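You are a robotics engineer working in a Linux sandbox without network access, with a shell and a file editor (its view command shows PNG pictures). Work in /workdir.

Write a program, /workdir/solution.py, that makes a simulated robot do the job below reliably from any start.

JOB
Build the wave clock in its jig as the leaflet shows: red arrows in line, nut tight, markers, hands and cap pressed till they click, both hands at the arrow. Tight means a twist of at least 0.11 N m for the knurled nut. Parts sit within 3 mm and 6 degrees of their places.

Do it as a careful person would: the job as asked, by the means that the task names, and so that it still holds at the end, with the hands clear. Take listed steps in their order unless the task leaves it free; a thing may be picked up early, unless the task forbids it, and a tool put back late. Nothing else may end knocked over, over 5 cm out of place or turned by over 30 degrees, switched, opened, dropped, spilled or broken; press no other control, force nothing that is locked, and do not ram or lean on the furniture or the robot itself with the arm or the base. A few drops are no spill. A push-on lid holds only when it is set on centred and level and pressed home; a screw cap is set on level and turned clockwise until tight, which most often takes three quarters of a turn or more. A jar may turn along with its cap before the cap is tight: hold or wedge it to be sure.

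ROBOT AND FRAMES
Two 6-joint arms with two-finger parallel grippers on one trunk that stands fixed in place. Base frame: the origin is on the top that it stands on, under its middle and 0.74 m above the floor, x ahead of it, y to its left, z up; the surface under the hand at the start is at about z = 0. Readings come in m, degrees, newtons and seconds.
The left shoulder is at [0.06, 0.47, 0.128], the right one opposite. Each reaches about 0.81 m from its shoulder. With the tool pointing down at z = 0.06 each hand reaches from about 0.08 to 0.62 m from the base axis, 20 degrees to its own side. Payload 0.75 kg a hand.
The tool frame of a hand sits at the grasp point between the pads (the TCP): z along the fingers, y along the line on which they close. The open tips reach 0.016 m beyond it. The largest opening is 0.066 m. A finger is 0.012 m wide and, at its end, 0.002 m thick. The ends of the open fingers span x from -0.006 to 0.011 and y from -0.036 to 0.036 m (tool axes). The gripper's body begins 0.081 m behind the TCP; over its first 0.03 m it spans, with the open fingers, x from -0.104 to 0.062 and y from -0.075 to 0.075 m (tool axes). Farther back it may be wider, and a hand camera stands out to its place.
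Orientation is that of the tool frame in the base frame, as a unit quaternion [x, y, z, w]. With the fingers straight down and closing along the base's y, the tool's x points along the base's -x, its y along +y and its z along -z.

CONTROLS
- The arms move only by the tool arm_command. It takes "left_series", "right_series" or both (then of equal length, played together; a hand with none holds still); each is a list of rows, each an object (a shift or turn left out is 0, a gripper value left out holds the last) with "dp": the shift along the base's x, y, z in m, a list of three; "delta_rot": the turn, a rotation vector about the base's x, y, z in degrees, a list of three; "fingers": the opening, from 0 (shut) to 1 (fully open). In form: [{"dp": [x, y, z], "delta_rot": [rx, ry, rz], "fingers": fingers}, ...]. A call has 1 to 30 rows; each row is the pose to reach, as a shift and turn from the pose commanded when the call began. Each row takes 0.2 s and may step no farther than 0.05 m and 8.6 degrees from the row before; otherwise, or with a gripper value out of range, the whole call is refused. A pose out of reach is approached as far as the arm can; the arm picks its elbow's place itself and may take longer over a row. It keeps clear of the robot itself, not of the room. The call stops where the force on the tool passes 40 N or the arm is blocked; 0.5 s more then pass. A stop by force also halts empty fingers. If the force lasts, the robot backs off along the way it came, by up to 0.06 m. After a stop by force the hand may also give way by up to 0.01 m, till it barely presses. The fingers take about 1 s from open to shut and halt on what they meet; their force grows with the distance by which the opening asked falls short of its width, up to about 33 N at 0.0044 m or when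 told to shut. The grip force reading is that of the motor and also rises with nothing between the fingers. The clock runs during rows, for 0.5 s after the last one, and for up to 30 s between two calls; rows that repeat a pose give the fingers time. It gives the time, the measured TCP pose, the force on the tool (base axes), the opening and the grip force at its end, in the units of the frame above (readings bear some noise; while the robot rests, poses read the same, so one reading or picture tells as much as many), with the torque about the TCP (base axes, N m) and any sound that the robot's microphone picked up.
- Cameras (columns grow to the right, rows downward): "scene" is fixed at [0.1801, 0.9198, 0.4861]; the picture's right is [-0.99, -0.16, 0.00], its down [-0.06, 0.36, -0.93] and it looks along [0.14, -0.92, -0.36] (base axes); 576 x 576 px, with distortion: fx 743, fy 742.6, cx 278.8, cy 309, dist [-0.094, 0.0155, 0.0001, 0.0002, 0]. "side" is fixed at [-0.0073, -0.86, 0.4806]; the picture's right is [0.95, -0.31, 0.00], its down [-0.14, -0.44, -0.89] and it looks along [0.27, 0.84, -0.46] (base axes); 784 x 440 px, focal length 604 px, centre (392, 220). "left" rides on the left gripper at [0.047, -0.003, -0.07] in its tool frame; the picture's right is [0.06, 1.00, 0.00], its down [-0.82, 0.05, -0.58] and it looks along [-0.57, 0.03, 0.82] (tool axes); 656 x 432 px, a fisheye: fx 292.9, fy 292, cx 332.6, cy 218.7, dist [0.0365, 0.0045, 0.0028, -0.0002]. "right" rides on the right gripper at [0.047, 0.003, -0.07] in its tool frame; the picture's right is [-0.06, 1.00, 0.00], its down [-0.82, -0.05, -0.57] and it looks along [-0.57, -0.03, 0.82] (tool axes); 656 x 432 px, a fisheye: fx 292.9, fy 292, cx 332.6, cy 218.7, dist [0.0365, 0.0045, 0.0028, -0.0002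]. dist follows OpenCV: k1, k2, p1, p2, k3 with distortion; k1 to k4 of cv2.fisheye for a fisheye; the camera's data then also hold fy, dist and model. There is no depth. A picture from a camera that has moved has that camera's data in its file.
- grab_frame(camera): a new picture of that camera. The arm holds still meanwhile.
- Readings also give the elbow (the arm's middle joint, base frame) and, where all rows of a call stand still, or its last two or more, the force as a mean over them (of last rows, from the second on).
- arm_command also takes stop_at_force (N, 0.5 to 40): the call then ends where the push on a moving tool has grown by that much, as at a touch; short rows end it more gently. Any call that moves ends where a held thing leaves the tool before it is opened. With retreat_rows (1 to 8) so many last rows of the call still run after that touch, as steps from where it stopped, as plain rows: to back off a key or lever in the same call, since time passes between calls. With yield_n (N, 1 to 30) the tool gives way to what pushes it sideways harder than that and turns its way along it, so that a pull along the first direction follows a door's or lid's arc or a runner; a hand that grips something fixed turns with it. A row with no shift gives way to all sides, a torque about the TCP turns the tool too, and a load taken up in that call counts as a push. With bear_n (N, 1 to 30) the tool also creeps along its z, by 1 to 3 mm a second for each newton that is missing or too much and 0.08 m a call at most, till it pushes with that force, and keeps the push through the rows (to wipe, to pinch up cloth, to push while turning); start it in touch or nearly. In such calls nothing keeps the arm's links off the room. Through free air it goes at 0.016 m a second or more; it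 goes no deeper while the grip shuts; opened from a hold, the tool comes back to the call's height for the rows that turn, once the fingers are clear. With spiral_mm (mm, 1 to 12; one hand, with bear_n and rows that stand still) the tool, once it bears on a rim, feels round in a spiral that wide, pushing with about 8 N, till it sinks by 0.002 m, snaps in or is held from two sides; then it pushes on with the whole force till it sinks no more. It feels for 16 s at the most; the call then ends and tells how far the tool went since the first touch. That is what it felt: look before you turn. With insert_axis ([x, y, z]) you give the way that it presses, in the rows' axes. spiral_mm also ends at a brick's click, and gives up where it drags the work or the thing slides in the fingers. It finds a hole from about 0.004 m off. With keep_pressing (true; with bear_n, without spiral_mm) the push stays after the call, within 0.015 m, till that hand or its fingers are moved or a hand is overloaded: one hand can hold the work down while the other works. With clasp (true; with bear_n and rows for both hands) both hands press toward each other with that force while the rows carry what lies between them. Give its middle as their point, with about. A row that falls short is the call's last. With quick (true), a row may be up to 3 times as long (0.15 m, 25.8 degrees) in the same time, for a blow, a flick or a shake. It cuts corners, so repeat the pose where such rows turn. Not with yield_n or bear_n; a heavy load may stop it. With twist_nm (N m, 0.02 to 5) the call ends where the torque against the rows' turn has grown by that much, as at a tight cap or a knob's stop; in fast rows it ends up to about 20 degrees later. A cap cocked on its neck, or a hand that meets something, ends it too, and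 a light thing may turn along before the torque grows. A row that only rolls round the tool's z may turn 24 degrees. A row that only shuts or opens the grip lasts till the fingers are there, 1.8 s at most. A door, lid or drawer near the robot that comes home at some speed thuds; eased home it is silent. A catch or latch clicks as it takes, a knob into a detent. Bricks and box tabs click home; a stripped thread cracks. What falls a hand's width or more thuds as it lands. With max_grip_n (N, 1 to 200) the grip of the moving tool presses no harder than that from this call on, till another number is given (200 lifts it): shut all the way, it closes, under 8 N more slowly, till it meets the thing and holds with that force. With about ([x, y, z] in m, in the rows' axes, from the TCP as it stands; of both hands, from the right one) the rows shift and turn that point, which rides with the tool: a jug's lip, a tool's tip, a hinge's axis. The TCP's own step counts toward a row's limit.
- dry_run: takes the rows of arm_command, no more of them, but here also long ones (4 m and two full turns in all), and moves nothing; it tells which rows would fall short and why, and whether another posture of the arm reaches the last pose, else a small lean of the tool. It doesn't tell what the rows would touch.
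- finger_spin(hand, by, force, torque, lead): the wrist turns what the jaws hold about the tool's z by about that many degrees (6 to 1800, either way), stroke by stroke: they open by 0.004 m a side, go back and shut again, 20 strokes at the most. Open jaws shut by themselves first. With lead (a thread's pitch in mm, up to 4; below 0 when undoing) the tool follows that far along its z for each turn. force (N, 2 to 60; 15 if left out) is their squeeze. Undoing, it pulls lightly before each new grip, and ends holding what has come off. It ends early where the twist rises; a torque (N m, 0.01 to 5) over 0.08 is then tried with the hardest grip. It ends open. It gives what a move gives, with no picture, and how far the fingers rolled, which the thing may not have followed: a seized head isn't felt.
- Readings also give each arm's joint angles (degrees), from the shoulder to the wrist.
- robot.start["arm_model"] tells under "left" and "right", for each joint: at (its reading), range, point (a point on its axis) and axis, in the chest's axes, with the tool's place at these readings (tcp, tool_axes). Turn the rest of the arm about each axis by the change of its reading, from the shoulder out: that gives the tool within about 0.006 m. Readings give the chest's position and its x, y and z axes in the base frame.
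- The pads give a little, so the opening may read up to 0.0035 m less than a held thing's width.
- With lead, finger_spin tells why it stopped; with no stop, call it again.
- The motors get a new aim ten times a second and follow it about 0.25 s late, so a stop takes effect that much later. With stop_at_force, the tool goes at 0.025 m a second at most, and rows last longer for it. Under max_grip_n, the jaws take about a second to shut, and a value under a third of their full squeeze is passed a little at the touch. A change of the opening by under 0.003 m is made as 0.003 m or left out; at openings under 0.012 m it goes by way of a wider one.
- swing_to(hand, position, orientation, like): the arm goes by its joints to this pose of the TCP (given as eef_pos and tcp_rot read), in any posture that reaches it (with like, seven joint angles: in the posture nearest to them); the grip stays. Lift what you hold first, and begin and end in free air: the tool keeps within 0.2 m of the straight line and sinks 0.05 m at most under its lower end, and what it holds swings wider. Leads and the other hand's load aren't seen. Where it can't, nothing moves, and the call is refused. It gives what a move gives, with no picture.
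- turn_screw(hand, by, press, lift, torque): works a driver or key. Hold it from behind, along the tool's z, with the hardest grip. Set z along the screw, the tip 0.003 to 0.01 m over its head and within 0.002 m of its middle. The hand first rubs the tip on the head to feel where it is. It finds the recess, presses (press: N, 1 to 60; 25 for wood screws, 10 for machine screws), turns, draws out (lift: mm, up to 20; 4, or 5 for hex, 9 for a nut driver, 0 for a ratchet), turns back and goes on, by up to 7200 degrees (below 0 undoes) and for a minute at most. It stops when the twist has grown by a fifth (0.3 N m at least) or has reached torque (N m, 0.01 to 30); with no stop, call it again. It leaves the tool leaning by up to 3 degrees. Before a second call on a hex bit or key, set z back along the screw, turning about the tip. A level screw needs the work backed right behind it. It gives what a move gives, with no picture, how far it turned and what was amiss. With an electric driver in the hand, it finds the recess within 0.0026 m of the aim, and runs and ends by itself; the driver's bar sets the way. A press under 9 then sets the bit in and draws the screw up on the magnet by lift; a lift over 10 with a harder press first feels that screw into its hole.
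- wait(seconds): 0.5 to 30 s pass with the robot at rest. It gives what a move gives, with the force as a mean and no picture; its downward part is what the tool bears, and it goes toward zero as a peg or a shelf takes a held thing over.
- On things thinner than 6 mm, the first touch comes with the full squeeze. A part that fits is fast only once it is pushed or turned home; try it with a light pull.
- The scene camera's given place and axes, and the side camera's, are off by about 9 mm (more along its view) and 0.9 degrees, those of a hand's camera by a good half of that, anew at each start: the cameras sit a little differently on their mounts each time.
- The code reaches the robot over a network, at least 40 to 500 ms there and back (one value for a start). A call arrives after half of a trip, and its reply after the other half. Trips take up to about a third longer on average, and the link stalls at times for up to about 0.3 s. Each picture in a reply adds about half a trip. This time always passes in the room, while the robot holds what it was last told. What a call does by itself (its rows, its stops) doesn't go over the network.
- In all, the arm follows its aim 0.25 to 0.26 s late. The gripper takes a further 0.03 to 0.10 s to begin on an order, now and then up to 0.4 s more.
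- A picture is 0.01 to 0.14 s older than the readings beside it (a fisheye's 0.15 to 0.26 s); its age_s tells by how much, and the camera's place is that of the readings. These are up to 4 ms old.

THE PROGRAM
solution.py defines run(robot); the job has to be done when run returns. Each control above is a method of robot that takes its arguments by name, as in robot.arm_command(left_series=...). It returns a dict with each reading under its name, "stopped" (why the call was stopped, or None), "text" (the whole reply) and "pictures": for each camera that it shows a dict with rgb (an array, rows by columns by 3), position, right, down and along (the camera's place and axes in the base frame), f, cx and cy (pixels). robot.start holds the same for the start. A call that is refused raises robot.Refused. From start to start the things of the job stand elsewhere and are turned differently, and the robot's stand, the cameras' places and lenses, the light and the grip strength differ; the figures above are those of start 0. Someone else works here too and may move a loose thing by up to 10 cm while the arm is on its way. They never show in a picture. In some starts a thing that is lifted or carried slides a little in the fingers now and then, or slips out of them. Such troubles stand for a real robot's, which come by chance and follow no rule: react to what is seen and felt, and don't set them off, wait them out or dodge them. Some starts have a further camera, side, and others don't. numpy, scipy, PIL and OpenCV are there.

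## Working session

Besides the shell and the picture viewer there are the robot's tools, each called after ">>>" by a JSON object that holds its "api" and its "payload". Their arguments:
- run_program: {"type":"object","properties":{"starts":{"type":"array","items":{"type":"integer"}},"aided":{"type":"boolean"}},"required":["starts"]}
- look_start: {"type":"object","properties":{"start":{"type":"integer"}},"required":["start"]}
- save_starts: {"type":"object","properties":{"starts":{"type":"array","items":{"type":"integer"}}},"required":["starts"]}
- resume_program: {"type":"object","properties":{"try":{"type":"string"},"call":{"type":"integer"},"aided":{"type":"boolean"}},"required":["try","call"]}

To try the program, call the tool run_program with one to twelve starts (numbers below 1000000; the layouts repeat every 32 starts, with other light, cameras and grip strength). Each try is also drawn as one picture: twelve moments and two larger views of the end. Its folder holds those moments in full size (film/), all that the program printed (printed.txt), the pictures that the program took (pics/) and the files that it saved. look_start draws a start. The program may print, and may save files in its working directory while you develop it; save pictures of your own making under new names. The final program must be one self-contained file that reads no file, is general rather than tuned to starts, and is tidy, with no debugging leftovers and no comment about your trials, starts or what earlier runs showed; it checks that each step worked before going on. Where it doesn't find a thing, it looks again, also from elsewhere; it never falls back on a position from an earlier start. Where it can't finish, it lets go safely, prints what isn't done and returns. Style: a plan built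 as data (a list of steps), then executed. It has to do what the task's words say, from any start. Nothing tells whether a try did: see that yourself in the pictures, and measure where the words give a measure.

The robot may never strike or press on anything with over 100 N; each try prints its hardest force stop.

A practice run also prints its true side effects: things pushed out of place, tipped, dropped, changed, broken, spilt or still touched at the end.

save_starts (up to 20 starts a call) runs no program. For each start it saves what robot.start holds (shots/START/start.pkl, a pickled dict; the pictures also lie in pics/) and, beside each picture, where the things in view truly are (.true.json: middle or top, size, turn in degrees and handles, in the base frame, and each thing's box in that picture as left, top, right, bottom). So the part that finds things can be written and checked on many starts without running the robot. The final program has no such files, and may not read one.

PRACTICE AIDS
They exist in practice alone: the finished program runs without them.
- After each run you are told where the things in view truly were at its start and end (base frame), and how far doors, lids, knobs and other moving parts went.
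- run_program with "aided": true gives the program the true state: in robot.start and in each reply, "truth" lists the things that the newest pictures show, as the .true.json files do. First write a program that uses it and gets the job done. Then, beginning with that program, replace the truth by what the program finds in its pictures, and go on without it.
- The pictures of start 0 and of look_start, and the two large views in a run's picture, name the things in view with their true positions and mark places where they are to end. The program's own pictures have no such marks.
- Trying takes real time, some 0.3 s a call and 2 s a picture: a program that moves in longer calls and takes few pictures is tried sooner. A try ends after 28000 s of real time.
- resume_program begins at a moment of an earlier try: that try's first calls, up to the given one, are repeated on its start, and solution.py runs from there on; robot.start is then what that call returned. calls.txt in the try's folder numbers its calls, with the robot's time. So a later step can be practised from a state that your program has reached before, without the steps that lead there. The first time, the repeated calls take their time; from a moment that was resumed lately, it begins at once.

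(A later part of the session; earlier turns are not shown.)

```bash
cd /workdir; cat src/a_geometry.py src/b_camera.py src/e_arm.py
```

```text
"""Builds the wave clock in its jig.

The hand cameras first calibrate both arms on the jig, the trays and the dial. The leaflet's steps
are then drawn up as a list and carried out one by one, each checked by sight before the next.
Lengths are in metres and angles in degrees unless a name or a comment says otherwise.
"""
import itertools
import re
from contextlib import contextmanager, suppress
from dataclasses import dataclass
from functools import partial

import cv2
import numpy as np
from scipy import ndimage
from scipy.spatial.transform import Rotation

# ---------------------------------------------------------------- geometry

MM = 0.001
X, Y, Z = np.eye(3)
DOWN = np.diag([-1.0, 1.0, -1.0])


def turn(vector):
    """Rotation matrix of a rotation vector."""
    return cv2.Rodrigues(np.radians(np.asarray(vector, float)))[0]


def turn_of(matrix):
    """Rotation vector of a rotation matrix."""
    return Rotation.from_matrix(matrix).as_rotvec(degrees=True)


def norm(v):
    return np.linalg.norm(v, axis=-1)


def unit(v):
    v = np.asarray(v, float)
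    return v / (norm(v)[..., None] + 1e-12)


def wrap(angle, period=360.0):
    return (angle + period / 2) % period - period / 2


def bearing(v):
    return float(np.degrees(np.arctan2(v[1], v[0])))


def heading(angle):
    a = np.radians(angle)
    return np.stack([np.cos(a), np.sin(a), np.zeros_like(a)], -1)


def angle_between(a, b):
    return float(np.degrees(np.arccos(np.clip(unit(a) @ unit(b), -1, 1))))


def attitude(yaw, pitch=0.0, roll=0.0):
    """Tool axes: fingers down, swung forward by pitch towards the bearing yaw, rolled about themselves."""
    return turn(Z * yaw) @ turn(-Y * pitch) @ DOWN @ turn(Z * roll)


class Pose:
    """A rigid placement: origin p and axes R."""

    def __init__(self, p=(0, 0, 0), R=np.eye(3)):
        self.p, self.R = np.array(p, float), np.array(R, float)

    def __matmul__(self, other):
        return Pose(self.p + self.R @ other.p, self.R @ other.R)

    def __call__(self, points):
        return np.asarray(points, float) @ self.R.T + self.p

    def inverse(self):
        return Pose(-self.R.T @ self.p, self.R.T)

    def shifted(self, by):
        return Pose(self.p + by, self.R)

    def turned(self, vector, about=None):
        about, R = self.p if about is None else about, turn(vector)
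        return Pose(about + R @ (self.p - about), R @ self.R)

    def towards(self, other, part):
        return Pose(self.p + (other.p - self.p) * part, turn(turn_of(other.R @ self.R.T) * part) @ self.R)

    @property
    def yaw(self):
        return bearing(self.R[:, 0])

    @property
    def tilt(self):
        return angle_between(self.R[:, 2], Z)


def level(p, yaw=0.0):
    return Pose(p, turn(Z * yaw))


# ---------------------------------------------------------------- the arms' linkage

SIDES = ('left', 'right')
SENSE = {'left': -1.0, 'right': 1.0}
SHOULDER = {'left': np.array([0.06, 0.47, 0.128]), 'right': np.array([0.06, -0.47, 0.128])}
LINKS = np.array([[0, 0, 0], [0.06, 0, 0.3], [0, 0, 0.3], [0, 0, 0], [0, 0, 0], [0, 0, 0.2]])


def forward(side, q, base=None):
    """The tool's pose at joint angles q, with a point on each joint's axis and that axis."""
    base = base or Pose(SHOULDER[side])
    p, R, points, axes = base.p, base.R, [], []
    for axis, angle, link in zip((Z * SENSE[side], Y, Y, Z * SENSE[side], Y, Z * SENSE[side]), q, LINKS):
        points.append(p)
        axes.append(R @ axis)
        R = R @ turn(axis * angle)
        p = p + R @ link
    return Pose(p, R), np.array(points), np.array(axes)


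def inverse(side, tool, base=None, wrist_down=True):
    """Joint angles for a tool pose (elbow up, wrist bent down or up), or None beyond the arm's length."""
    tool = (base or Pose(SHOULDER[side])).inverse() @ tool
    wrist = tool.p - LINKS[5, 2] * tool.R[:, 2]
    upper, fore, crook = norm(LINKS[1]), norm(LINKS[2]), np.arctan2(LINKS[1, 0], LINKS[1, 2])
    cosine = (wrist @ wrist - upper ** 2 - fore ** 2) / (2 * upper * fore)
    if abs(cosine) >= 1:
        return None
    bend = np.arccos(cosine)
    lean = np.arctan2(norm(wrist[:2]), wrist[2]) - np.arctan2(fore * np.sin(bend), upper + fore * cosine)
    q = np.degrees([np.arctan2(wrist[1], wrist[0]), lean - crook, bend + crook])
    M = (turn(Z * q[0]) @ turn(Y * (q[1] + q[2]))).T @ tool.R
    hand = np.degrees([np.arctan2(M[1, 2], M[0, 2]), np.arccos(np.clip(M[2, 2], -1, 1)), np.arctan2(M[2, 1], -M[2, 0])])
    if not wrist_down:
        hand = wrap(hand * [1, -1, 1] + [180, 0, 180])
    return np.r_[q, hand] * [SENSE[side], 1, 1, SENSE[side], 1, SENSE[side]]


def slides(directions):
    """Twists (motion of the origin, turn in radians) per millimetre along these directions."""
    return np.c_[directions * MM, np.zeros_like(directions)]


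def hinges(points, axes):
    """Twists per degree about these axes."""
    return np.radians(np.c_[np.cross(points, axes), axes])


# ---------------------------------------------------------------- pictures

LINEAR = ((np.arange(256) / 255.0) ** 2.2).astype(np.float32)


def camera_mount(side):
    """Where a hand camera is meant to sit in its tool's frame."""
    s = -SENSE[side]
    axes = np.array([[0.0603 * s, 0.9982, 0], [-0.8164, 0.0494 * s, -0.5755], [-0.5744, 0.0346 * s, 0.8179]])
    return Pose([0.0474, -0.0029 * s, -0.0703], Rotation.from_matrix(axes.T).as_matrix())


MOUNT = {side: camera_mount(side) for side in SIDES}


class Camera:
    """A fisheye camera at a pose."""

    def __init__(self, pose, focal, centre, dist):
        self.pose, self.p, self.focal, self.centre, self.dist = pose, pose.p, focal, centre, dist

    def at(self, pose):
        return Camera(pose, self.focal, self.centre, self.dist)

    def stretch(self, theta):
        t, k = theta * theta, self.dist
        return 1 + t * (k[0] + t * (k[1] + t * (k[2] + t * k[3])))

    def project(self, points):
        v = (points - self.p) @ self.pose.R
        r = np.hypot(v[..., 0], v[..., 1]) + 1e-12
        theta = np.minimum(np.arctan2(r, v[..., 2]), 1.7)
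        return v[..., :2] * (theta * self.stretch(theta) / r)[..., None] * self.focal + self.centre

    def rays(self, pixels):
        v = (np.asarray(pixels, float) - self.centre) / self.focal
        theta = bent = norm(v) + 1e-12
        for _ in range(6):
            theta = bent / self.stretch(theta)
        return np.concatenate([v * (np.sin(theta) / bent)[..., None], np.cos(theta)[..., None]], -1) @ self.pose.R.T

    def on_level(self, pixels, z):
        rays = self.rays(pixels)
        return self.p + rays * ((z - self.p[2]) / np.minimum(rays[..., 2:], -1e-3))

    def slope(self, points, normals):
        """How many pixels the points' images move along the normals, per metre along x, y and z."""
        moved = self.project(points[:, None] + 1e-5 * np.eye(3)) - self.project(points)[:, None]
        return (moved * normals[:, None]).sum(-1) / 1e-5


def sample(image, pixels):
    """Bilinear values of an image at an array of pixel positions; 0 outside it."""
    shape = pixels.shape[:-1]
    count = int(np.prod(shape))
    grid = np.zeros((count // 512 + 1, 512, 2), np.float32)
    grid.reshape(-1, 2)[:count] = pixels.reshape(-1, 2)
    values = cv2.remap(image, grid, None, cv2.INTER_LINEAR)
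    return values.reshape(-1, *image.shape[2:])[:count].reshape(shape + image.shape[2:])


@dataclass
class Outline:
    """Points on a thing's edges, each with the edge's direction and a direction out of the thing."""
    points: np.ndarray
    along: np.ndarray
    out: np.ndarray

    def __add__(self, other):
        return Outline(*(np.vstack(pair) for pair in zip(vars(self).values(), vars(other).values())))

    def __getitem__(self, keep):
        return Outline(self.points[keep], self.along[keep], self.out[keep])

    def placed(self, pose):
        return Outline(pose(self.points), self.along @ pose.R.T, self.out @ pose.R.T)

    def flipped(self):
        return Outline(self.points, self.along, -self.out)

    def facing(self, eye):
        """The cosine between each point's way out and its way to the eye."""
        return (unit(eye - self.points) * self.out).sum(1)

    def seen_by(self, camera):
        """The points' pixels and the outward normals in the picture."""
        pixels = camera.project(self.points)
        tangent = unit(camera.project(self.points + 1e-5 * self.along) - pixels)
        normal = tangent[:, ::-1] * [1, -1]
        outward = ((camera.project(self.points + 1e-5 * self.out) - pixels) * normal).sum(1)
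        return pixels, normal * np.where(outward < 0, -1, 1)[:, None]


def joined(outlines):
    return sum(outlines, Outline(*np.zeros((3, 0, 3))))


def circle(centre, radius, count):
    out = heading(np.arange(count) * 360.0 / count)
    return Outline(np.asarray(centre, float) + radius * out, np.cross(Z, out), out)


def line(a, b, out, count, margin=0.06):
    a, b = np.asarray(a, float), np.asarray(b, float)
    points = a + np.outer(np.linspace(margin, 1 - margin, count), b - a)
    return Outline(points, np.tile(unit(b - a), (count, 1)), np.tile(unit(out), (count, 1)))


def polygon(corners, z, spacing, closed=True):
    """The edges between corners that run anticlockwise on the level z."""
    corners = [np.array([x, y, z]) for x, y in corners]
    pairs = zip(corners, corners[1:] + corners[:1] * closed)
    return joined(line(a, b, np.cross(b - a, Z), max(2, int(norm(b - a) / spacing))) for a, b in pairs)


def rectangle(length, width):
    return [(length / 2, -width / 2), (length / 2, width / 2), (-length / 2, width / 2), (-length / 2, -width / 2)]


def strongest_rise(image, pixels, normals, reach):
    """Offset along each normal, within reach pixels, where the image rises (a colour image: changes) most; and by how much."""
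    steps = np.arange(-np.ceil(reach) - 4, np.ceil(reach) + 4.1, 0.5)
    grid = pixels[:, None] + normals[:, None] * steps[:, None]
    aside = (normals[:, ::-1] * [1, -1])[:, None]
    profile = sum(sample(image, grid + aside * k) for k in (-1, 0, 1)) / 3
    rise = ndimage.gaussian_filter1d(profile, 1.6, axis=1, order=1) * 2
    rise = norm(rise) if image.ndim == 3 else rise
    best = np.where(np.abs(steps) <= reach, rise * (1 - 0.4 * (steps / reach) ** 2), -np.inf).argmax(1)
    rows = np.arange(len(best))
    best += np.argmax([rise[rows, best + k] for k in (-1, 0, 1)], axis=0) - 1
    a, b, c = (rise[rows, best + k] for k in (-1, 0, 1))
    offset = steps[best] + 0.25 * np.clip((a - c) / np.minimum(a - 2 * b + c, -1e-9), -1, 1)
    return offset, np.where((b >= a) & (b >= c), b, 0)


# Edges of a finger, in millimetres from its pad's plane (tool axes): across the tip, up the far side, up the back.
FINGER_EDGES = np.array([[[8.6, 0, 15.6], [-1.4, -0.1, 15.6]], [[-1.35, -0.15, 15.6], [-10.8, 2.5, -10.4]], [[8.5, 1.95, 15.6], [13.8, 13.15, -10.4]]])
FINGER_HULL = np.array([[8.6, 0, 15.6], [-1.4, -0.1, 15.6], [8.5, 1.95, 15.6], [-1.4, 1.95, 15.6], [-10.8, 2.5, -10.4], [13.8, 13.2, -10.4],
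                        [-28, 7, -58], [36, 7, -58], [24, 25, -38], [36, 30, -58], [-28, 30, -58]])


def finger_points(points, width, sign):
    return (points * MM + Y * width / 2) * [1, sign, 1]


def finger_outline(width):
    """The fingers' visible edges in the tool's frame."""
    parts = []
    for sign in (1, -1):
        for (a, b), out, count, margin in zip(finger_points(FINGER_EDGES, width, sign), (Z, -Y * sign, Y * sign), (6, 14, 12), (0.22, 0.1, 0.12)):
            parts.append(line(a, b, out, count, margin))
    return joined(parts)


class Picture:
    """A hand camera's picture with the joint angles it was taken at, and its colours sorted."""

    def __init__(self, side, data, q, width, cal):
        self.side, self.q, self.width, self.rgb, self.cal = side, q, width, data['rgb'], cal
        self.lens = Camera(MOUNT[side], np.array([data['f'], data['fy']]), np.array([data['cx'], data['cy']]) - 0.5, data['dist'])
        self.sightings, self.equations, self.layers = {}, None, {}

    def layer(self, name):
        if name not in self.layers:
            self.layers[name] = getattr(self, 'make_' + name)()
        return self.layers[name]

    def make_colour(self):
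        """Linear colours, scaled so that the green bench has the same colour in every light."""
        colour = LINEAR[self.rgb]
        coarse = cv2.resize(colour, None, fx=0.25, fy=0.25, interpolation=cv2.INTER_AREA).reshape(-1, 3)
        bench = coarse[(coarse[:, 0] < 0.7 * coarse[:, 1]) & (coarse[:, 2] < 0.85 * coarse[:, 1]) & (coarse[:, 1] > 0.03)]
        if len(bench) < 200:
            return colour
        cast = np.median(bench / bench[:, 1:2], axis=0)
        gain = (np.array([0.43, 1, 0.55]) / cast) ** 0.6 * 0.2 / np.percentile(bench[:, 1], 65)
        return colour * gain.astype(np.float32)

    def make_smooth(self):
        return cv2.GaussianBlur(self.layer('colour'), (0, 0), 1.0)

    def make_light(self):
        return self.layer('colour').mean(2)

    def make_shade(self):
        return np.sqrt(self.layer('light'))

    def make_tint(self):
        """Colours in which a change of hue counts for more than a change of brightness."""
        root = np.sqrt(self.layer('colour') + 0.002)
        return root - 0.7 * root.mean(2, keepdims=True)

    def make_warmth(self):
        return self.layer('colour')[..., 0] - 0.8 * self.layer('colour')[..., 1]

    def make_hue(self):
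        """Logarithms of red over green and of blue over green."""
        logs = np.log(self.layer('smooth') + 0.003)
        return np.dstack([logs[..., 0] - logs[..., 1], logs[..., 2] - logs[..., 1]])

    def make_bench(self):
        red, blue = self.layer('hue').transpose(2, 0, 1)
        return ((red < -0.3) & (blue < -0.15)).astype(np.float32)

    def make_wood(self):
        red, blue = self.layer('hue').transpose(2, 0, 1)
        return ((red > 0.05) & (blue < -0.5) & (red < 1.3)).astype(np.float32)

    def make_black(self):
        red, blue = self.layer('hue').transpose(2, 0, 1)
        return ((self.layer('smooth').mean(2) < 0.05) & (red > -0.3) & (red < 0.45) & (blue > -0.55) & (blue < 0.5)).astype(np.float32)

    def make_gold(self):
        red, blue = self.layer('hue').transpose(2, 0, 1)
        gleam = (red > -0.25) & (blue < -0.4) & (red + 0.25 * blue < -0.17)
        return np.maximum((blue < -1.95) & (red < 1.1), 0.7 * gleam).astype(np.float32)

    def make_steel(self):
        red, blue = self.layer('hue').transpose(2, 0, 1)
        return ((self.layer('smooth').mean(2) > 0.04) & (red > -0.25) & (red < 0.3) & (blue > -0.5) & (blue < 0.3)).astype(np.float32)

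    def make_red(self):
        red, blue = self.layer('hue').transpose(2, 0, 1)
        return ((red > 1.2) & (red - blue > 1.2) & (blue > -0.9)).astype(np.float32)

    def make_clear(self):
        """1 where neither the fingers nor the lens's rim hide the view."""
        clear = np.zeros(self.rgb.shape[:2], np.uint8)
        cv2.circle(clear, tuple(self.lens.centre.astype(int).tolist()), 322, 1, -1)
        clear[:3], clear[-3:], clear[:, :3], clear[:, -3:] = 0, 0, 0, 0
        for sign in (1, -1):
            corners = finger_points(FINGER_HULL, self.width, sign)
            chords = corners[:, None, None] + (corners - corners[:, None])[:, :, None] * np.linspace(0, 1, 12)[:, None]
            cv2.polylines(clear, self.lens.at(self.cal.mount(self.side)).project(chords).reshape(-1, 12, 2).round().astype(np.int32), False, 0, 5)
        count, labels, stats, _ = cv2.connectedComponentsWithStats(clear, connectivity=4)
        return (labels == 1 + stats[1:, cv2.CC_STAT_AREA].argmax()).astype(np.float32)

    def forget(self):
        self.layers = {}


# ---------------------------------------------------------------- moving an arm

FULL_OPENING, TIP, PAD_MIDDLE = 0.066, 0.0156, 0.0033
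# So many rows at rest let an arm come to a standstill before a picture.
STILL = 4
PINCH = np.array([PAD_MIDDLE, 0, TIP])
STIFFNESS = np.array([43, 265, 227, 78, 74, 10.4])
JOINT_RANGE = np.array([[-170, 170], [-95, 68], [20, 172], [-165, 165], [-100, 121], [-168, 168]])


class Setback(Exception):
    """A step did not work out; it may be tried again."""


def in_range(q):
    return q is not None and bool(np.all((q > JOINT_RANGE[:, 0]) & (q < JOINT_RANGE[:, 1]))) and abs(q[4]) > 10


def joint_lag(side, q):
    """How far the joints trail their command: by weight, and by friction in either direction."""
    tool, points, axes = forward(side, q)
    weights = ((1, 0.35 * points[1] + 0.65 * points[2], 7.8), (2, (points[2] + points[3]) / 2, 7.8), (5, tool([0, 0, -0.12]), 7.4))
    load = sum((np.cross(at - points, -Z * weight) * axes).sum(1) * (np.arange(6) <= last) for last, at, weight in weights)
    return -load * [0, 0.146, 0.146, 0.8, 0.3, 0], np.array([0.1, 0.3, 0.19, 0.15, 0.22, 0.2]) + np.abs(load) * [0, 0.053, 0.05, 0.1, 0, 0]


def eased(count):
    """Fractions of a way that takes about count steps, slow at both ends."""
    speeds = np.ones(1) if count <= 1 else np.r_[0.45, np.ones(int(np.ceil(count - 1))), 0.5, 0.2]
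    return np.cumsum(speeds) / speeds.sum()


class Arm:
    """One arm. Its poses are true ones: the calibration and the joints' lag are allowed for."""

    def __init__(self, robot, side, cal, clicks):
        self.robot, self.side, self.cal, self.clicks, self.load, self.other = robot, side, cal, clicks, None, None
        self.read(robot.start)
        self.command = forward(side, self.q)[0].shifted(Z * 0.0053).turned(Y * -0.87)
        self.doubt = 1.0

    def read(self, reply):
        self.reply = reply
        self.width, self.force = reply[self.side + '_grip_width'], np.array(reply[self.side + '_contact_force'])
        told = Pose(reply[self.side + '_eef_pos'], Rotation.from_quat(reply[self.side + '_tcp_rot']).as_matrix())
        q = np.delete(np.array(reply[self.side + '_joint angles'], float), 2)
        tool, points, axes = forward(self.side, q)
        J = np.vstack([np.eye(6) / 0.04, np.radians(np.cross(axes, tool.p - points)).T / 0.00008, axes.T / 0.04])
        self.q = q + np.linalg.lstsq(J, np.r_[np.zeros(6), (told.p - tool.p) / 0.00008, turn_of(told.R @ tool.R.T) / 0.04], rcond=None)[0]

    @property
    def pose(self):
        return self.cal.tool(self.side, self.q)

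    def joints(self, pose):
        return self.cal.joints(self.side, pose, self.q[4] > 0)

    def reaches(self, pose):
        return in_range(self.joints(pose))

    def way(self, start, goal, step=0.036):
        """Poses along the straight line; the wrist turns as its joints allow. None if some are out of reach."""
        first, last = self.joints(start), self.joints(goal)
        if first is None or not in_range(last):
            return None
        swing = np.abs(last - first)[3:].max()
        poses = [start.towards(goal, part) for part in eased(max(norm(goal.p - start.p) / step, norm(turn_of(goal.R @ start.R.T)) / 6.5))]
        if swing > 60 or not all(map(self.reaches, poses[2:])):
            parts = eased(max(norm(goal.p - start.p) / step, swing / 6.5))
            poses = [Pose(start.p + part * (goal.p - start.p), self.cal.tool(self.side, first + part * (last - first)).R) for part in parts]
        return poses if all(map(self.reaches, poses[2:])) else None

    def within_limits(self, commands):
        """The commands, with more put in wherever a step would be too long for one row."""
        pieces = (int(max(norm(b.p - a.p) / 0.049, norm(turn_of(b.R @ a.R.T)) / 8.4)) + 1 for a, b in zip([self.command] + commands, commands))
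        return [a.towards(b, (k + 1) / count) for a, b, count in zip([self.command] + commands, commands, pieces) for k in range(count)]

    def send(self, commands, opening=None, **options):
        rows = [{'dp': (c.p - self.command.p).tolist(), 'delta_rot': turn_of(c.R @ self.command.R.T).tolist()} for c in self.within_limits(commands)]
        if opening is not None:
            rows = [dict(row, fingers=float(np.clip(opening / FULL_OPENING, 0, 1))) for row in rows]
        try:
            reply = self.robot.arm_command(**{self.side + '_series': rows}, **options)
        except self.robot.Refused as refusal:
            raise Setback(f'a move of the {self.side} arm was refused: {refusal}') from refusal
        self.command = commands[-1]
        self.note(reply, 'bear_n' in options)

    def note(self, reply, adrift=False):
        """Takes in a reply. After a call that steered itself, the commanded pose is guessed and then learnt anew."""
        self.read(reply)
        self.other.read(reply)
        self.listen(reply)
        self.cut_short = bool(reply['stopped']) or 'out of reach' in reply['text']
        if adrift or self.cut_short:
            self.command, self.doubt = forward(self.side, self.q + joint_lag(self.side, self.q)[0])[0], 1.0

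    def listen(self, reply):
        """Notes each snap of a part going home as 1, and each pop of one coming out as -1."""
        self.clicks += [1 if sound == 'snap' else -1 for line in re.findall('heard:.*', reply['text']) for sound in re.findall('snap|pop', line)]

    def commands_for(self, poses):
        """The commands that take the tool through these poses, and the one that then holds it still."""
        commands, before, way = [], self.q, np.zeros(6)
        for pose in poses:
            q = self.joints(pose)
            if q is None:
                raise Setback(f'the {self.side} arm cannot reach {pose.p.round(3)}')
            moving = np.abs(q - before) > [0.025, 0.04, 0.04, 0.08, 0.08, 0.15]
            way, before = np.where(moving, np.sign(q - before), way), np.where(moving, q, before)
            sag, friction = joint_lag(self.side, q)
            commands.append(forward(self.side, q + sag + way * friction)[0])
        return commands, forward(self.side, q + sag + 0.3 * way * friction)[0]

    def follow(self, poses, opening=None, rest=1, free=True, **options):
        """Moves through the poses. A move through free air also corrects the idea of the commanded pose."""
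        commands, holding = self.commands_for(poses)
        commands = self.within_limits(commands + commands[-1:] * 2 + [holding] * rest)
        for k in range(0, len(commands), 30):
            self.send(commands[k:k + 30], opening, **options)
            if self.cut_short:
                return False
        if free:
            miss = forward(self.side, self.q)[0], forward(self.side, self.joints(poses[-1]))[0]
            self.command = self.command.shifted(self.doubt * (miss[0].p - miss[1].p)).turned(self.doubt * turn_of(miss[0].R @ miss[1].R.T))
            self.doubt = max(0.25, self.doubt * 0.6)
        return True

    def go(self, *goals, step=0.036, **options):
        ways = [self.way(a, b, step) for a, b in zip((self.pose,) + goals, goals)]
        if None in ways:
            raise Setback(f'the {self.side} arm has no way to {goals[-1].p.round(3)}')
        if not self.follow(sum(ways, []), **options):
            raise Setback(f'the {self.side} arm was stopped: {self.reply["stopped"] or "out of reach"}')

    def settle(self, goal, within=0.0006, height=0.0012, tries=6):
        """Corrects until the tool is within a level distance, and a height, of the goal."""
        for _ in range(tries):
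            miss = self.pose.p - goal.p
            if norm(miss[:2]) < within and abs(miss[2]) < height:
                return True
            self.go(goal)
        return False

    def yielding(self, pose, force, at):
        """The pose to aim at so that the tool, kept at this pose by what it touches at the point at, exerts the force."""
        q = self.joints(pose)
        if q is None:
            raise Setback(f'the {self.side} arm cannot reach {pose.p.round(3)}')
        tool, points, axes = forward(self.side, q)
        return self.cal.tool(self.side, q + np.degrees((np.cross(tool(at) - points, force) * axes).sum(1) / STIFFNESS))

    def push(self, goal, forces, at):
        """Leans down on what the tool touches with one force after the other, such that it does not slide off the goal."""
        aims = [self.joints(self.yielding(goal, -Z * force, at)) for force in forces]
        self.send([forward(self.side, q + joint_lag(self.side, q)[0])[0] for q in aims])

    @property
    def twist(self):
        """The torque against a clockwise turn of the downward hand."""
        return self.reply[self.side + '_ft_torque'][2]

    def fingers(self, opening, rows=3, **options):
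        self.send([self.command] * rows, opening, **options)

    def look(self):
        reply = self.robot.grab_frame(camera=self.side)
        self.listen(reply)
        return Picture(self.side, reply['pictures'][self.side], self.q, self.width, self.cal)

    def view_of(self, target, distance, pitch=0.0, roll=0.0, yaw=0.0, off=18.0):
        """The tool pose from which the camera sees a target at a distance, off degrees from the fingers' direction."""
        R = attitude(bearing(target - SHOULDER[self.side]) + yaw, pitch, roll)
        return Pose(target - distance * R @ turn(-Y * off) @ Z - R @ MOUNT[self.side].p, R)
```

```bash
cd /workdir; cat src/f_parts.py src/g_room.py src/h_bench.py
```

```text
# ---------------------------------------------------------------- the parts' shapes

def prism(corners, low, high):
    return np.array([[x, y, z] for z in (low, high) for x, y in corners], float) * MM


def drum(diameter, low, high):
    return prism(heading(np.arange(0, 360, 12.0))[:, :2] * diameter / 2, low, high)


@dataclass(eq=False)
class Kind:
    """A sort of part. Its frame has the origin in the middle of the face it rests on when fitted, and z up its axis.

    Its shape is a list of convex solids, of which those from the number in_front on show against the earlier ones.
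    """
    name: str
    tone: str
    width: float
    height: float
    solids: list
    peg: float = 0.0
    in_front: int = 0

    def middle(self, pose):
        return pose([0, 0, self.height / 2])

    def resting(self, place, R):
        """The pose, with these axes, in which it rests on a surface with its middle over the place."""
        offset = R @ [0, 0, self.height / 2]
        return Pose([*(place - offset)[:2], place[2] - (np.vstack(self.solids) @ R[2]).min()], R)


def round_part(name, tone, width, height, *more, peg=0.0, bevel=0.0):
    body = np.vstack([drum(width, bevel, height - bevel), drum(width - 2 * bevel, 0, height)]) if bevel else drum(width, 0, height)
    return Kind(name, tone, width * MM, height * MM, [body, *more], peg * MM)


def blade(length, widest, half_width):
    return prism([(0, -2.8), (widest, -half_width), (length, 0), (widest, half_width), (0, 2.8)], 0.5, 1.5)


BODY = np.vstack([corner + 2.5 * heading(90 * k - np.arange(0, 91, 30.0))[:, :2] for k, corner in enumerate(rectangle(51, 51))])
SHAFT = Kind('shaft', 'gold', 0.008, 0.0545, [drum(8, 16, 32), drum(5, 32, 41.5), drum(3, 41.5, 49.5), drum(1.6, 49.5, 54.5)])
MOVEMENT = Kind('clock movement', 'black', 0.056, 0.016, [np.vstack([prism(BODY, 2, 14), prism(0.96 * BODY, 0.3, 15.7)]), prism([(28, -10), (50, -10), (50, 10), (28, 10)], 1, 2), *SHAFT.solids], in_front=2)
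RUBBER = round_part('rubber washer', 'black', 24, 3)
BRASS = round_part('brass washer', 'gold', 20, 2)
NUT = round_part('knurled nut', 'steel', 19.5, 6)
LARGE = round_part('large marker', 'gold', 17.5, 10, np.vstack([drum(7.4, -5, 0), drum(5.4, -6, 0)]), peg=6, bevel=0.5)
SMALL = round_part('small marker', 'black', 13.2, 10, np.vstack([drum(5.8, -5, 0), drum(4, -6, 0)]), peg=6, bevel=0.6)
HOUR = round_part('hour hand', 'black', 13.9, 8, blade(56.5, 36.5, 6.7))
MINUTE = round_part('minute hand', 'black', 13.9, 8, blade(85, 55, 4.6))
CAP = round_part('red cap', 'red', 12, 8)
KIT = {MOVEMENT: 1, MINUTE: 1, HOUR: 1, RUBBER: 1, BRASS: 1, NUT: 1, CAP: 1, LARGE: 4, SMALL: 8}
HANDS = (HOUR, MINUTE)
POINTED = (MOVEMENT, *HANDS)
PUSH_FITS = (LARGE, SMALL, HOUR, MINUTE, CAP)


def silhouette(kind, pose, camera, spacing=2.0):
    """Points (in the part's frame) along the outline of its convex solids, their pixels, outward normals and solids."""
    hulls, found = [], []
    for number, solid in enumerate(kind.solids):
        pixels = camera.project(pose(solid))
        order = cv2.convexHull(pixels.astype(np.float32), returnPoints=False)[:, 0]
        ring = np.r_[order, order[0]]
        sides = np.diff(pixels[ring], axis=0)
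        normals = unit(sides[:, ::-1] * [1, -1])
        normals *= np.sign((normals * (pixels[order] - pixels.mean(0))).sum())
        hulls.append((normals, (normals * pixels[order]).sum(1)))
        way = np.r_[0, np.cumsum(norm(sides))]
        at = (np.arange(int(np.clip(way[-1] / spacing, 8, 160))) + 0.5)
        at *= way[-1] / len(at)
        points = np.column_stack([np.interp(at, way, solid[ring, k]) for k in range(3)])
        found.append((points, normals[np.searchsorted(way, at) - 1], np.full(len(at), number)))
    points, normals, owner = map(np.concatenate, zip(*found))
    pixels, keep = camera.project(pose(points)), np.ones(len(points), bool)
    for number, (outward, limit) in enumerate(hulls):
        keep &= (owner == number) | ((owner >= kind.in_front) & (number < kind.in_front)) | (((pixels + 1.5 * normals) @ outward.T - limit).max(1) > 0.5)
    return points[keep], pixels[keep], normals[keep], owner[keep]


@dataclass
class Fit:
    """A part's pose as pictures show it, with the share and the number of its visible outline's points that agree."""
    pose: Pose
    support: float
    count: int


def part_edges(kind, pose, picture, camera, reach):
    points, pixels, normals, owner = silhouette(kind, pose, camera)
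    shown = sample(picture.layer('clear'), pixels + 2 * normals) > 0.99
    points, pixels, normals, owner = points[shown], pixels[shown], normals[shown], owner[shown]
    dark = (kind.tone == 'black') & ((kind is not MOVEMENT) | (owner == 0))
    offset, good = np.zeros(len(points)), np.zeros(len(points), bool)
    if dark.any():
        offset[dark], rise = strongest_rise(picture.layer('shade' if reach > 2.5 else 'light'), pixels[dark], normals[dark], reach)
        good[dark] = rise > (0.012 if reach > 2.5 else 0.003)
    if not dark.all():
        offset[~dark], rise = strongest_rise(picture.layer('tint'), pixels[~dark], normals[~dark], reach)
        good[~dark] = rise > 0.008
    return Edges(points[good], (pixels + normals * offset[:, None])[good], normals[good], len(points), max(0.5, reach / 3))


def fit_pose(edges_of, start, sigma, views, reach):
    """Fits a thing's edges to (picture, camera) views. sigma: how far (mm, degrees) it may be from the start pose."""
    x, sigma = np.zeros(6), np.asarray(sigma, float)
    for narrowing in (1, 0.7, 0.45, 0.25, 0, 0):
        pose = start.turned(x[3:]).shifted(x[:3] * MM)
        found = [(camera, edges_of(pose, picture, camera, np.clip(narrowing * reach * camera.focal[0] / norm(camera.p - pose.p), 1.8, 25))) for picture, camera in views]
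        for _ in range(3):
            pose, A, b, agree = start.turned(x[3:]).shifted(x[:3] * MM), np.diag(sigma ** -2.0), -x / sigma ** 2, 0
            for camera, edges in found:
                world = pose(edges.points)
                slope = camera.slope(world, edges.normals)
                J = np.c_[slope * MM, np.radians(np.cross(world - pose.p, slope))]
                miss = ((camera.project(world) - edges.pixels) * edges.normals).sum(1)
                weight = 0.3 / (edges.scatter ** 2 + miss ** 2)
                A, b, agree = A + J.T @ (J * weight[:, None]), b - J.T @ (weight * miss), agree + (np.abs(miss) < 0.9).sum()
            x = x + np.linalg.solve(A, b)
    sought = sum(edges.sought for _, edges in found)
    return Fit(start.turned(x[3:]).shifted(x[:3] * MM), agree / max(sought, 1), int(agree))


def fit_part(kind, start, sigma, views, reach=0.004):
    return fit_pose(partial(part_edges, kind), start, sigma, views, reach)


def best_fit(kind, starts, sigma, views, reach=0.004):
    return max((fit_part(kind, start, sigma, views, reach) for start in starts), key=lambda fit: fit.count * fit.support)


def fit_shape(shape, start, sigma, views, reach=0.004):
    return fit_pose(partial(shape_edges, shape), start, sigma, views, reach)


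# ---------------------------------------------------------------- keeping clear

class Solid:
    """A box or a drum, given by the pose of its foot's middle and its size."""

    def __init__(self, foot, length, breadth, height):
        self.foot, self.round = foot, breadth is None
        self.half = np.array([length, breadth or length, height]) / 2

    def distance(self, points):
        v = np.abs((points - self.foot.p) @ self.foot.R - Z * self.half)
        if self.round:
            v = np.c_[np.hypot(v[:, 0], v[:, 1]), 0 * v[:, 0], v[:, 2]]
        v = v - self.half
        return norm(np.maximum(v, 0)) + np.minimum(v.max(1), 0)


def pillar(foot, diameter, height):
    return Solid(Pose(foot), diameter, None, height)


def lattice(low, high, spacing):
    """Points on the edges and faces of a box given in millimetres."""
    ticks = [np.linspace(a, b, int(np.ceil((b - a) / spacing)) + 1) for a, b in zip(low, high)]
    points = np.stack(np.meshgrid(*ticks), -1).reshape(-1, 3)
    return points[((points == low) | (points == high)).any(1)]


# Cross-sections of a finger in millimetres: z, then its x range and its y range from the pad's plane.
FINGER_SECTIONS = np.array([[-78, -28, 38, 7, 30], [-58, -28, 38, 7, 30], [-38, -21, 26, 4, 25], [-10.4, -10.8, 13.8, 0, 13.2], [15.6, -1.4, 8.6, 0, 2]])
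FINGER_SKIN = np.vstack([lattice([x0, y0, z], [x1, y1, z], 4 + (16 - z) / 5) for z in (15.6, 12, 8, 3, -3, -10, -18, -27, -38, -50, -64)
                         for x0, x1, y0, y1 in [[np.interp(z, FINGER_SECTIONS[:, 0], column) for column in FINGER_SECTIONS.T[1:]]]])
HAND_SKIN = MM * np.vstack([lattice([-20, -75, -105], [30, 75, -78], 18), lattice([-115, -22, -145], [-20, 22, -93], 24), lattice([30, -18, -98], [62, 18, -72], 18)])
TRUNK_FOOT = pillar([0, 0, 0], 0.106, 0.045)
TRUNK = [pillar([0, 0, 0.045], 0.09, 0.025), Solid(Pose([0, 0, 0], turn(-Y * 8)), 0.075, None, 0.9)]
PEDESTALS = [pillar(SHOULDER[side] * [1, 1, 0], diameter, height) for side in SIDES for diameter, height in ((0.21, 0.03), (0.16, 0.16))]


def hand_points(opening):
    return np.vstack([finger_points(FINGER_SKIN, opening, 1), finger_points(FINGER_SKIN, opening, -1), HAND_SKIN])


def limb_balls(cal, side, q):
    """Centres and radii of balls that cover an arm from above its shoulder to its hand."""
    tool, points, _ = forward(side, q + cal.zeros(side), cal.base(side))
    stretches = ((points[1], points[2], np.linspace(0.6, 1, 4)), (points[2], points[3], np.linspace(0.1, 1, 9)), (points[3], tool.p, np.linspace(0.15, 0.4, 3)))
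    centres = np.vstack([a + np.outer(parts, b - a) for a, b, parts in stretches])
    return centres, np.full(len(centres), 0.042)


def gap(solids, points, radii=0.0):
    """The least distance from points, or balls, to the solids."""
    middle = points.mean(0)
    reach, least = norm(points - middle).max() + np.max(radii), 1.0
    for distance, solid in sorted(((solid.distance(middle[None])[0], solid) for solid in solids), key=lambda pair: pair[0]):
        if distance - reach < least:
            least = min(least, (solid.distance(points) - radii).min())
    return least


# ---------------------------------------------------------------- the workplace

TABLE = Solid(Pose([0.3, 0, -0.1]), 3, 3, 0.1)
STAND_SIZE = 0.15
REST = {side: Pose([0.27, SHOULDER[side][1] * 0.95, 0.22], DOWN) for side in SIDES}
CRUISING_HEIGHTS = (0.065, 0.085, 0.105, 0.13, 0.18)
# Ways of looking at a place: the tool's pitch, roll and yaw.
VIEWS = [(-22, 0, 0), (10, 70, -20), (5, -70, 20), (25, 0, 35), (-10, 100, 40), (20, -20, -40), (-10, -100, -30), (-35, 0, 30), (35, 0, 0), (0, 150, 0), (-40, 0, -30)]
WIDE_VIEWS = [(-8, 0, 0), (0, 80, 0), (0, -80, 0)] + VIEWS
CLOSE_VIEWS = [(-12, 0, -15), (20, 0, 30), (22, 0, -35)] + VIEWS
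SHAPES = {'dial': dial_shape, 'jig': jig_shape, **{name: partial(board_shape, name) for name in BOARDS}}
# Where each landmark is looked for: by which arm, and within which ranges of x and y.
HAUNTS = {'dial': ('left', (0.03, 0.52), (0.12, 0.52)), 'jig': ('left', (0.12, 0.48), (-0.11, 0.22)),
          'tray': ('right', (0.25, 0.6), (-0.42, -0.02)), 'rack': ('right', (0.08, 0.44), (-0.38, -0.02))}


@dataclass(eq=False)
class Part:
    """A part on the bench or in the clock."""
    kind: Kind
    pose: Pose
    fitted: bool = False

    @property
    def middle(self):
        return self.kind.middle(self.pose)

    def solids(self):
        """Its body, then what stands out from it."""
        if self.kind is MOVEMENT:
            return [Solid(self.pose, 0.056, 0.056, 0.016), Solid(self.pose, 0.008, None, 0.032), Solid(self.pose, 0.005, None, 0.0415),
                    Solid(self.pose, 0.003, None, 0.0545), Solid(self.pose @ level([0.039, 0, 0]), 0.022, 0.018, 0.002)]
        solids = [Solid(self.pose, self.kind.width, None, self.kind.height)]
        if self.kind in HANDS:
            length, breadth = self.kind.solids[1].max(0)[:2]
            solids += [Solid(self.pose @ level([length / 2 + 0.008, 0, 0]), length - 0.016, 2 * breadth, 0.0015), Solid(self.pose @ level([0.008, 0, 0]), 0.016, 0.008, 0.0015)]
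        return solids


class Bench:
    """What is known of the workplace, and how the arms get about in it."""

    def __init__(self, robot):
        self.cal, self.clicks = Calibration(), []
        self.arms = {side: Arm(robot, side, self.cal, self.clicks) for side in SIDES}
        self.left, self.right = self.arms.values()
        self.left.other, self.right.other = self.right, self.left
        self.places, self.parts, self.stand = {'table': Pose()}, [], None

    def tall_solids(self):
        foot, length = (self.places['leaflet'], LEAFLET_LENGTH + 0.04) if 'leaflet' in self.places else (level([0.48, 0.04, 0]), 0.66)
        return TRUNK + PEDESTALS + [Solid(foot @ Pose(X * 0.005, turn(Y * 30)), 0.02, length, 0.31)]

    def surfaces(self, without=()):
        """The flat-topped things on which a part can lie."""
        solids = [Solid(self.places[name], *size) for name, size in BOARDS.items() if name in self.places]
        if 'jig' in self.places:
            jig = self.places['jig']
            solids += [Solid(jig, 2 * JIG_RADIUS, None, JIG_FLOOR), Solid(jig @ level([0.12, 0, 0]), 0.06, 2 * TAB_HALF, JIG_FLOOR),
                       Solid(jig @ level([0.008, 0, 0]), 0.096, 0.08, POCKET_FLOOR)]
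        if 'dial' in self.places and 'dial' not in without:
            solids.append(pillar(self.places['dial'].p * [1, 1, 0], 2 * DIAL_RADIUS, self.places['dial'].p[2]))
        return solids + [self.stand] * bool(self.stand)

    def solids(self, without=()):
        """All the low things that a hand could run into, the table included."""
        solids = [TABLE, TRUNK_FOOT] + self.surfaces(without) + [solid for part in self.parts if part not in without for solid in part.solids()]
        if 'jig' in self.places:
            jig = self.places['jig']
            solids += [Solid(jig, 2 * POCKET_OUTER, 2 * POCKET_OUTER, POCKET_TOP)] + [pillar(jig(post), 0.012, POST_TOP) for post in POSTS]
        if 'tray' in self.places:
            solids += [Solid(self.places['tray'] @ level(foot), length, breadth, BAR_TOP) for foot, length, breadth in BARS]
        return solids

    def headroom(self, arm, pose):
        """How far an arm with its tool at this pose stays from the tall things and from itself; negative if it cannot get there."""
        q = arm.joints(pose)
        if not in_range(q):
            return -1.0
        hand, tall = pose(hand_points(0.04)[::3]), self.tall_solids()
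        centres, radii = limb_balls(self.cal, arm.side, q)
        upper_arm = np.vstack([SHOULDER[arm.side] + np.outer([0, 0.5], centres[0] - SHOULDER[arm.side]), centres[:3]])
        return min(gap(tall, hand), gap(tall + [TABLE], centres[3:], radii[3:]), norm(hand[:, None] - upper_arm).min() - 0.045)

    def route(self, arm, goal):
        """Waypoints up, across as low as is safe, and down to the goal; None if there are none."""
        start, shoulder, solids = arm.pose, SHOULDER[arm.side], self.solids()
        least = min(0.015, self.headroom(arm, goal) - 0.003, max(self.headroom(arm, start), 0) - 0.003)
        skin = np.vstack([hand_points(arm.width)[::2], hand_points(FULL_OPENING)[::2] if arm.load is None else arm.load.points()])
        for detour, height in itertools.product((None, 0.34, 0.26), CRUISING_HEIGHTS):
            across = [pose.shifted(Z * max(0, height - pose.p[2])) for pose in (start, goal)]
            first, last = map(arm.joints, across)
            if first is None or last is None:
                continue
            if detour:
                middle = self.cal.tool(arm.side, (first + last) / 2)
                outward = heading(np.clip(bearing(middle.p - shoulder) * SENSE[arm.side], -70, 65) * SENSE[arm.side])
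                across.insert(1, Pose(shoulder * [1, 1, 0] + detour * outward + Z * max(pose.p[2] for pose in across), middle.R))
            ways = [arm.way(a, b, 0.025) for a, b in zip(across, across[1:])]
            if None in ways or not in_range(last) or not arm.reaches(goal):
                continue
            poses = sum(ways, across[:1])
            if all(gap(solids, pose(skin)) > 0.019 for pose in poses) and all(self.headroom(arm, pose) > least for pose in poses[2::2]):
                stops = across + [goal]
                return [b for a, b in zip([start] + stops, stops) if norm(b.p - a.p) > 0.002 or norm(turn_of(b.R @ a.R.T)) > 1] or [goal]
        return None

    def travel(self, arm, goal, alone=True, **options):
        """Takes an arm to the goal by a clear route, after sending the other arm out of the way."""
        other = arm.other
        if alone and abs(other.pose.p[1] - goal.p[1]) < 0.45 and norm(other.pose.p - REST[other.side].p) > 0.03:
            self.travel(other, REST[other.side], alone=False)
        stops = self.route(arm, goal)
        if stops is None:
            raise Setback(f'the {arm.side} arm has no clear way to {goal.p.round(3)}')
        arm.go(*stops, **options)

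    def viewpoints(self, arm, target, distance, views=VIEWS):
        """Tool poses, clear of everything, from which an arm's camera sees the target."""
        for farther, (pitch, roll, yaw) in itertools.product((1, 1.35), views):
            pose = arm.view_of(target, distance * farther, pitch, roll, yaw)
            if self.headroom(arm, pose) > 0.025 and gap(self.solids(), pose(hand_points(FULL_OPENING))) > 0.02 and self.route(arm, pose):
                yield pose

    def looks(self, arm, target, distance, count, views=VIEWS, apart=0):
        """Pictures of the target from one viewpoint after the other, their lines of sight at least apart degrees from each other."""
        sights = []
        for pose in self.viewpoints(arm, target, distance, views):
            sight = pose(MOUNT[arm.side].p) - target
            if all(angle_between(sight, other) >= apart for other in sights):
                sights.append(sight)
                self.travel(arm, pose, opening=FULL_OPENING if arm.load is None else None, rest=STILL)
                yield arm.look()
            if len(sights) == count:
                return

    def view(self, picture):
        return picture, self.cal.camera(picture)

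    def learn_fingers(self):
        """Places each camera against its hand's fingers."""
        for arm in self.arms.values():
            self.travel(arm, REST[arm.side].turned(Y * 15).shifted(X * 0.05), alone=False, opening=FULL_OPENING)
            for opening in (0.018, FULL_OPENING):
                arm.fingers(opening, 5)
                self.cal.absorb(arm.look(), ['fingers'])

    def find_landmark(self, name):
        """Looks about until a landmark's edges are found; gives its pose and the picture."""
        def allowed(cells):
            x, y = cells[..., 0], cells[..., 1]
            taken = [norm(cells - pose.p) < 0.09 for other, pose in self.places.items() if other in HAUNTS and other != name]
            return (x > xs[0]) & (x < xs[1]) & (y > ys[0]) & (y < ys[1]) & ~np.any(taken, axis=0)

        side, xs, ys = HAUNTS[name]
        for picture in self.looks(self.arms[side], np.array([min(np.mean(xs), 0.36), np.mean(ys), 0.02]), 0.35, 6, WIDE_VIEWS):
            pose, score = spot_landmark(self.cal, [picture], name, allowed)
            if score < 0.45:
                continue
            if name not in BOARDS:
                plain = partial(dial_shape, hours=(), centre=False) if name == 'dial' else partial(jig_shape, turned=False)
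                pose = fit_shape(plain, pose, (20, 20, 0.01, 0.01, 0.01, 0.01), [self.view(picture)], 0.02).pose
                yaw = spot_arrow(self.cal, [picture], pose.p + Z * JIG_FLOOR * (name == 'jig'), 0.07 if name == 'dial' else 0.13)
                if yaw is None:
                    continue
                pose = level(pose.p, yaw)
            fit = fit_shape(SHAPES[name], pose, (15, 15, 8, 2, 2, 5), [self.view(picture)], 0.015 if name in BOARDS else 0.008)
            if fit.support > 0.4 and fit.count > 35:
                return level([*fit.pose.p[:2], pose.p[2]], fit.pose.yaw), picture
        raise Setback(f'the {name} was not found')

    def absorb(self, pictures, names=None, reach=None):
        for picture in pictures:
            self.cal.absorb(picture, names or list(self.cal.homes), reach)
            self.places.update({name: self.cal.landmark(name) for name in self.cal.homes})
            picture.forget()

    def add_landmark(self, name):
        if name in self.cal.homes:
            return
        pose, picture = self.find_landmark(name)
        self.cal.add_landmark(name, SHAPES[name], pose)
        self.absorb([picture], [name], 14)

    def tour(self, arm, target, count, names=None):
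        """Calibrates an arm on pictures of the landmarks from several sides."""
        self.absorb(self.looks(arm, target, 0.2, count), names)

    def scenes(self):
        return [picture for picture in self.cal.pictures if 'fingers' not in picture.sightings]

    def find_leaflet(self):
        """The leaflet's foot is the first pale edge beyond the jig."""
        pose, score = spot_landmark(self.cal, self.scenes(), 'leaflet', lambda cells: cells[..., 0] > self.places['jig'].p[0] + JIG_RADIUS)
        if score > 0.5:
            self.places['leaflet'] = pose

    def calibrate_left(self):
        """Finds the dial and the jig, and calibrates the left arm on them."""
        self.add_landmark('dial')
        self.tour(self.left, self.places['dial'].p, 5)
        self.add_landmark('jig')
        self.find_leaflet()
        self.tour(self.left, self.places['jig'].p + Z * 0.02, 6)
        self.find_leaflet()

    def calibrate_right(self):
        """Finds the tray and the rack, and calibrates the right arm on them and on the jig."""
        self.add_landmark('tray')
        self.add_landmark('rack')
        self.tour(self.right, (self.places['rack'].p + self.places['tray'].p) / 2, 5, list(BOARDS))
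        self.tour(self.right, self.places['rack'].p, 2)
        self.tour(self.right, self.places['jig'].p + Z * 0.02, 5)
        self.absorb(self.scenes())
        self.find_leaflet()
        self.stand = pillar(self.places['dial'].p * [1, 1, 0], STAND_SIZE, STAND_HEIGHT)
```

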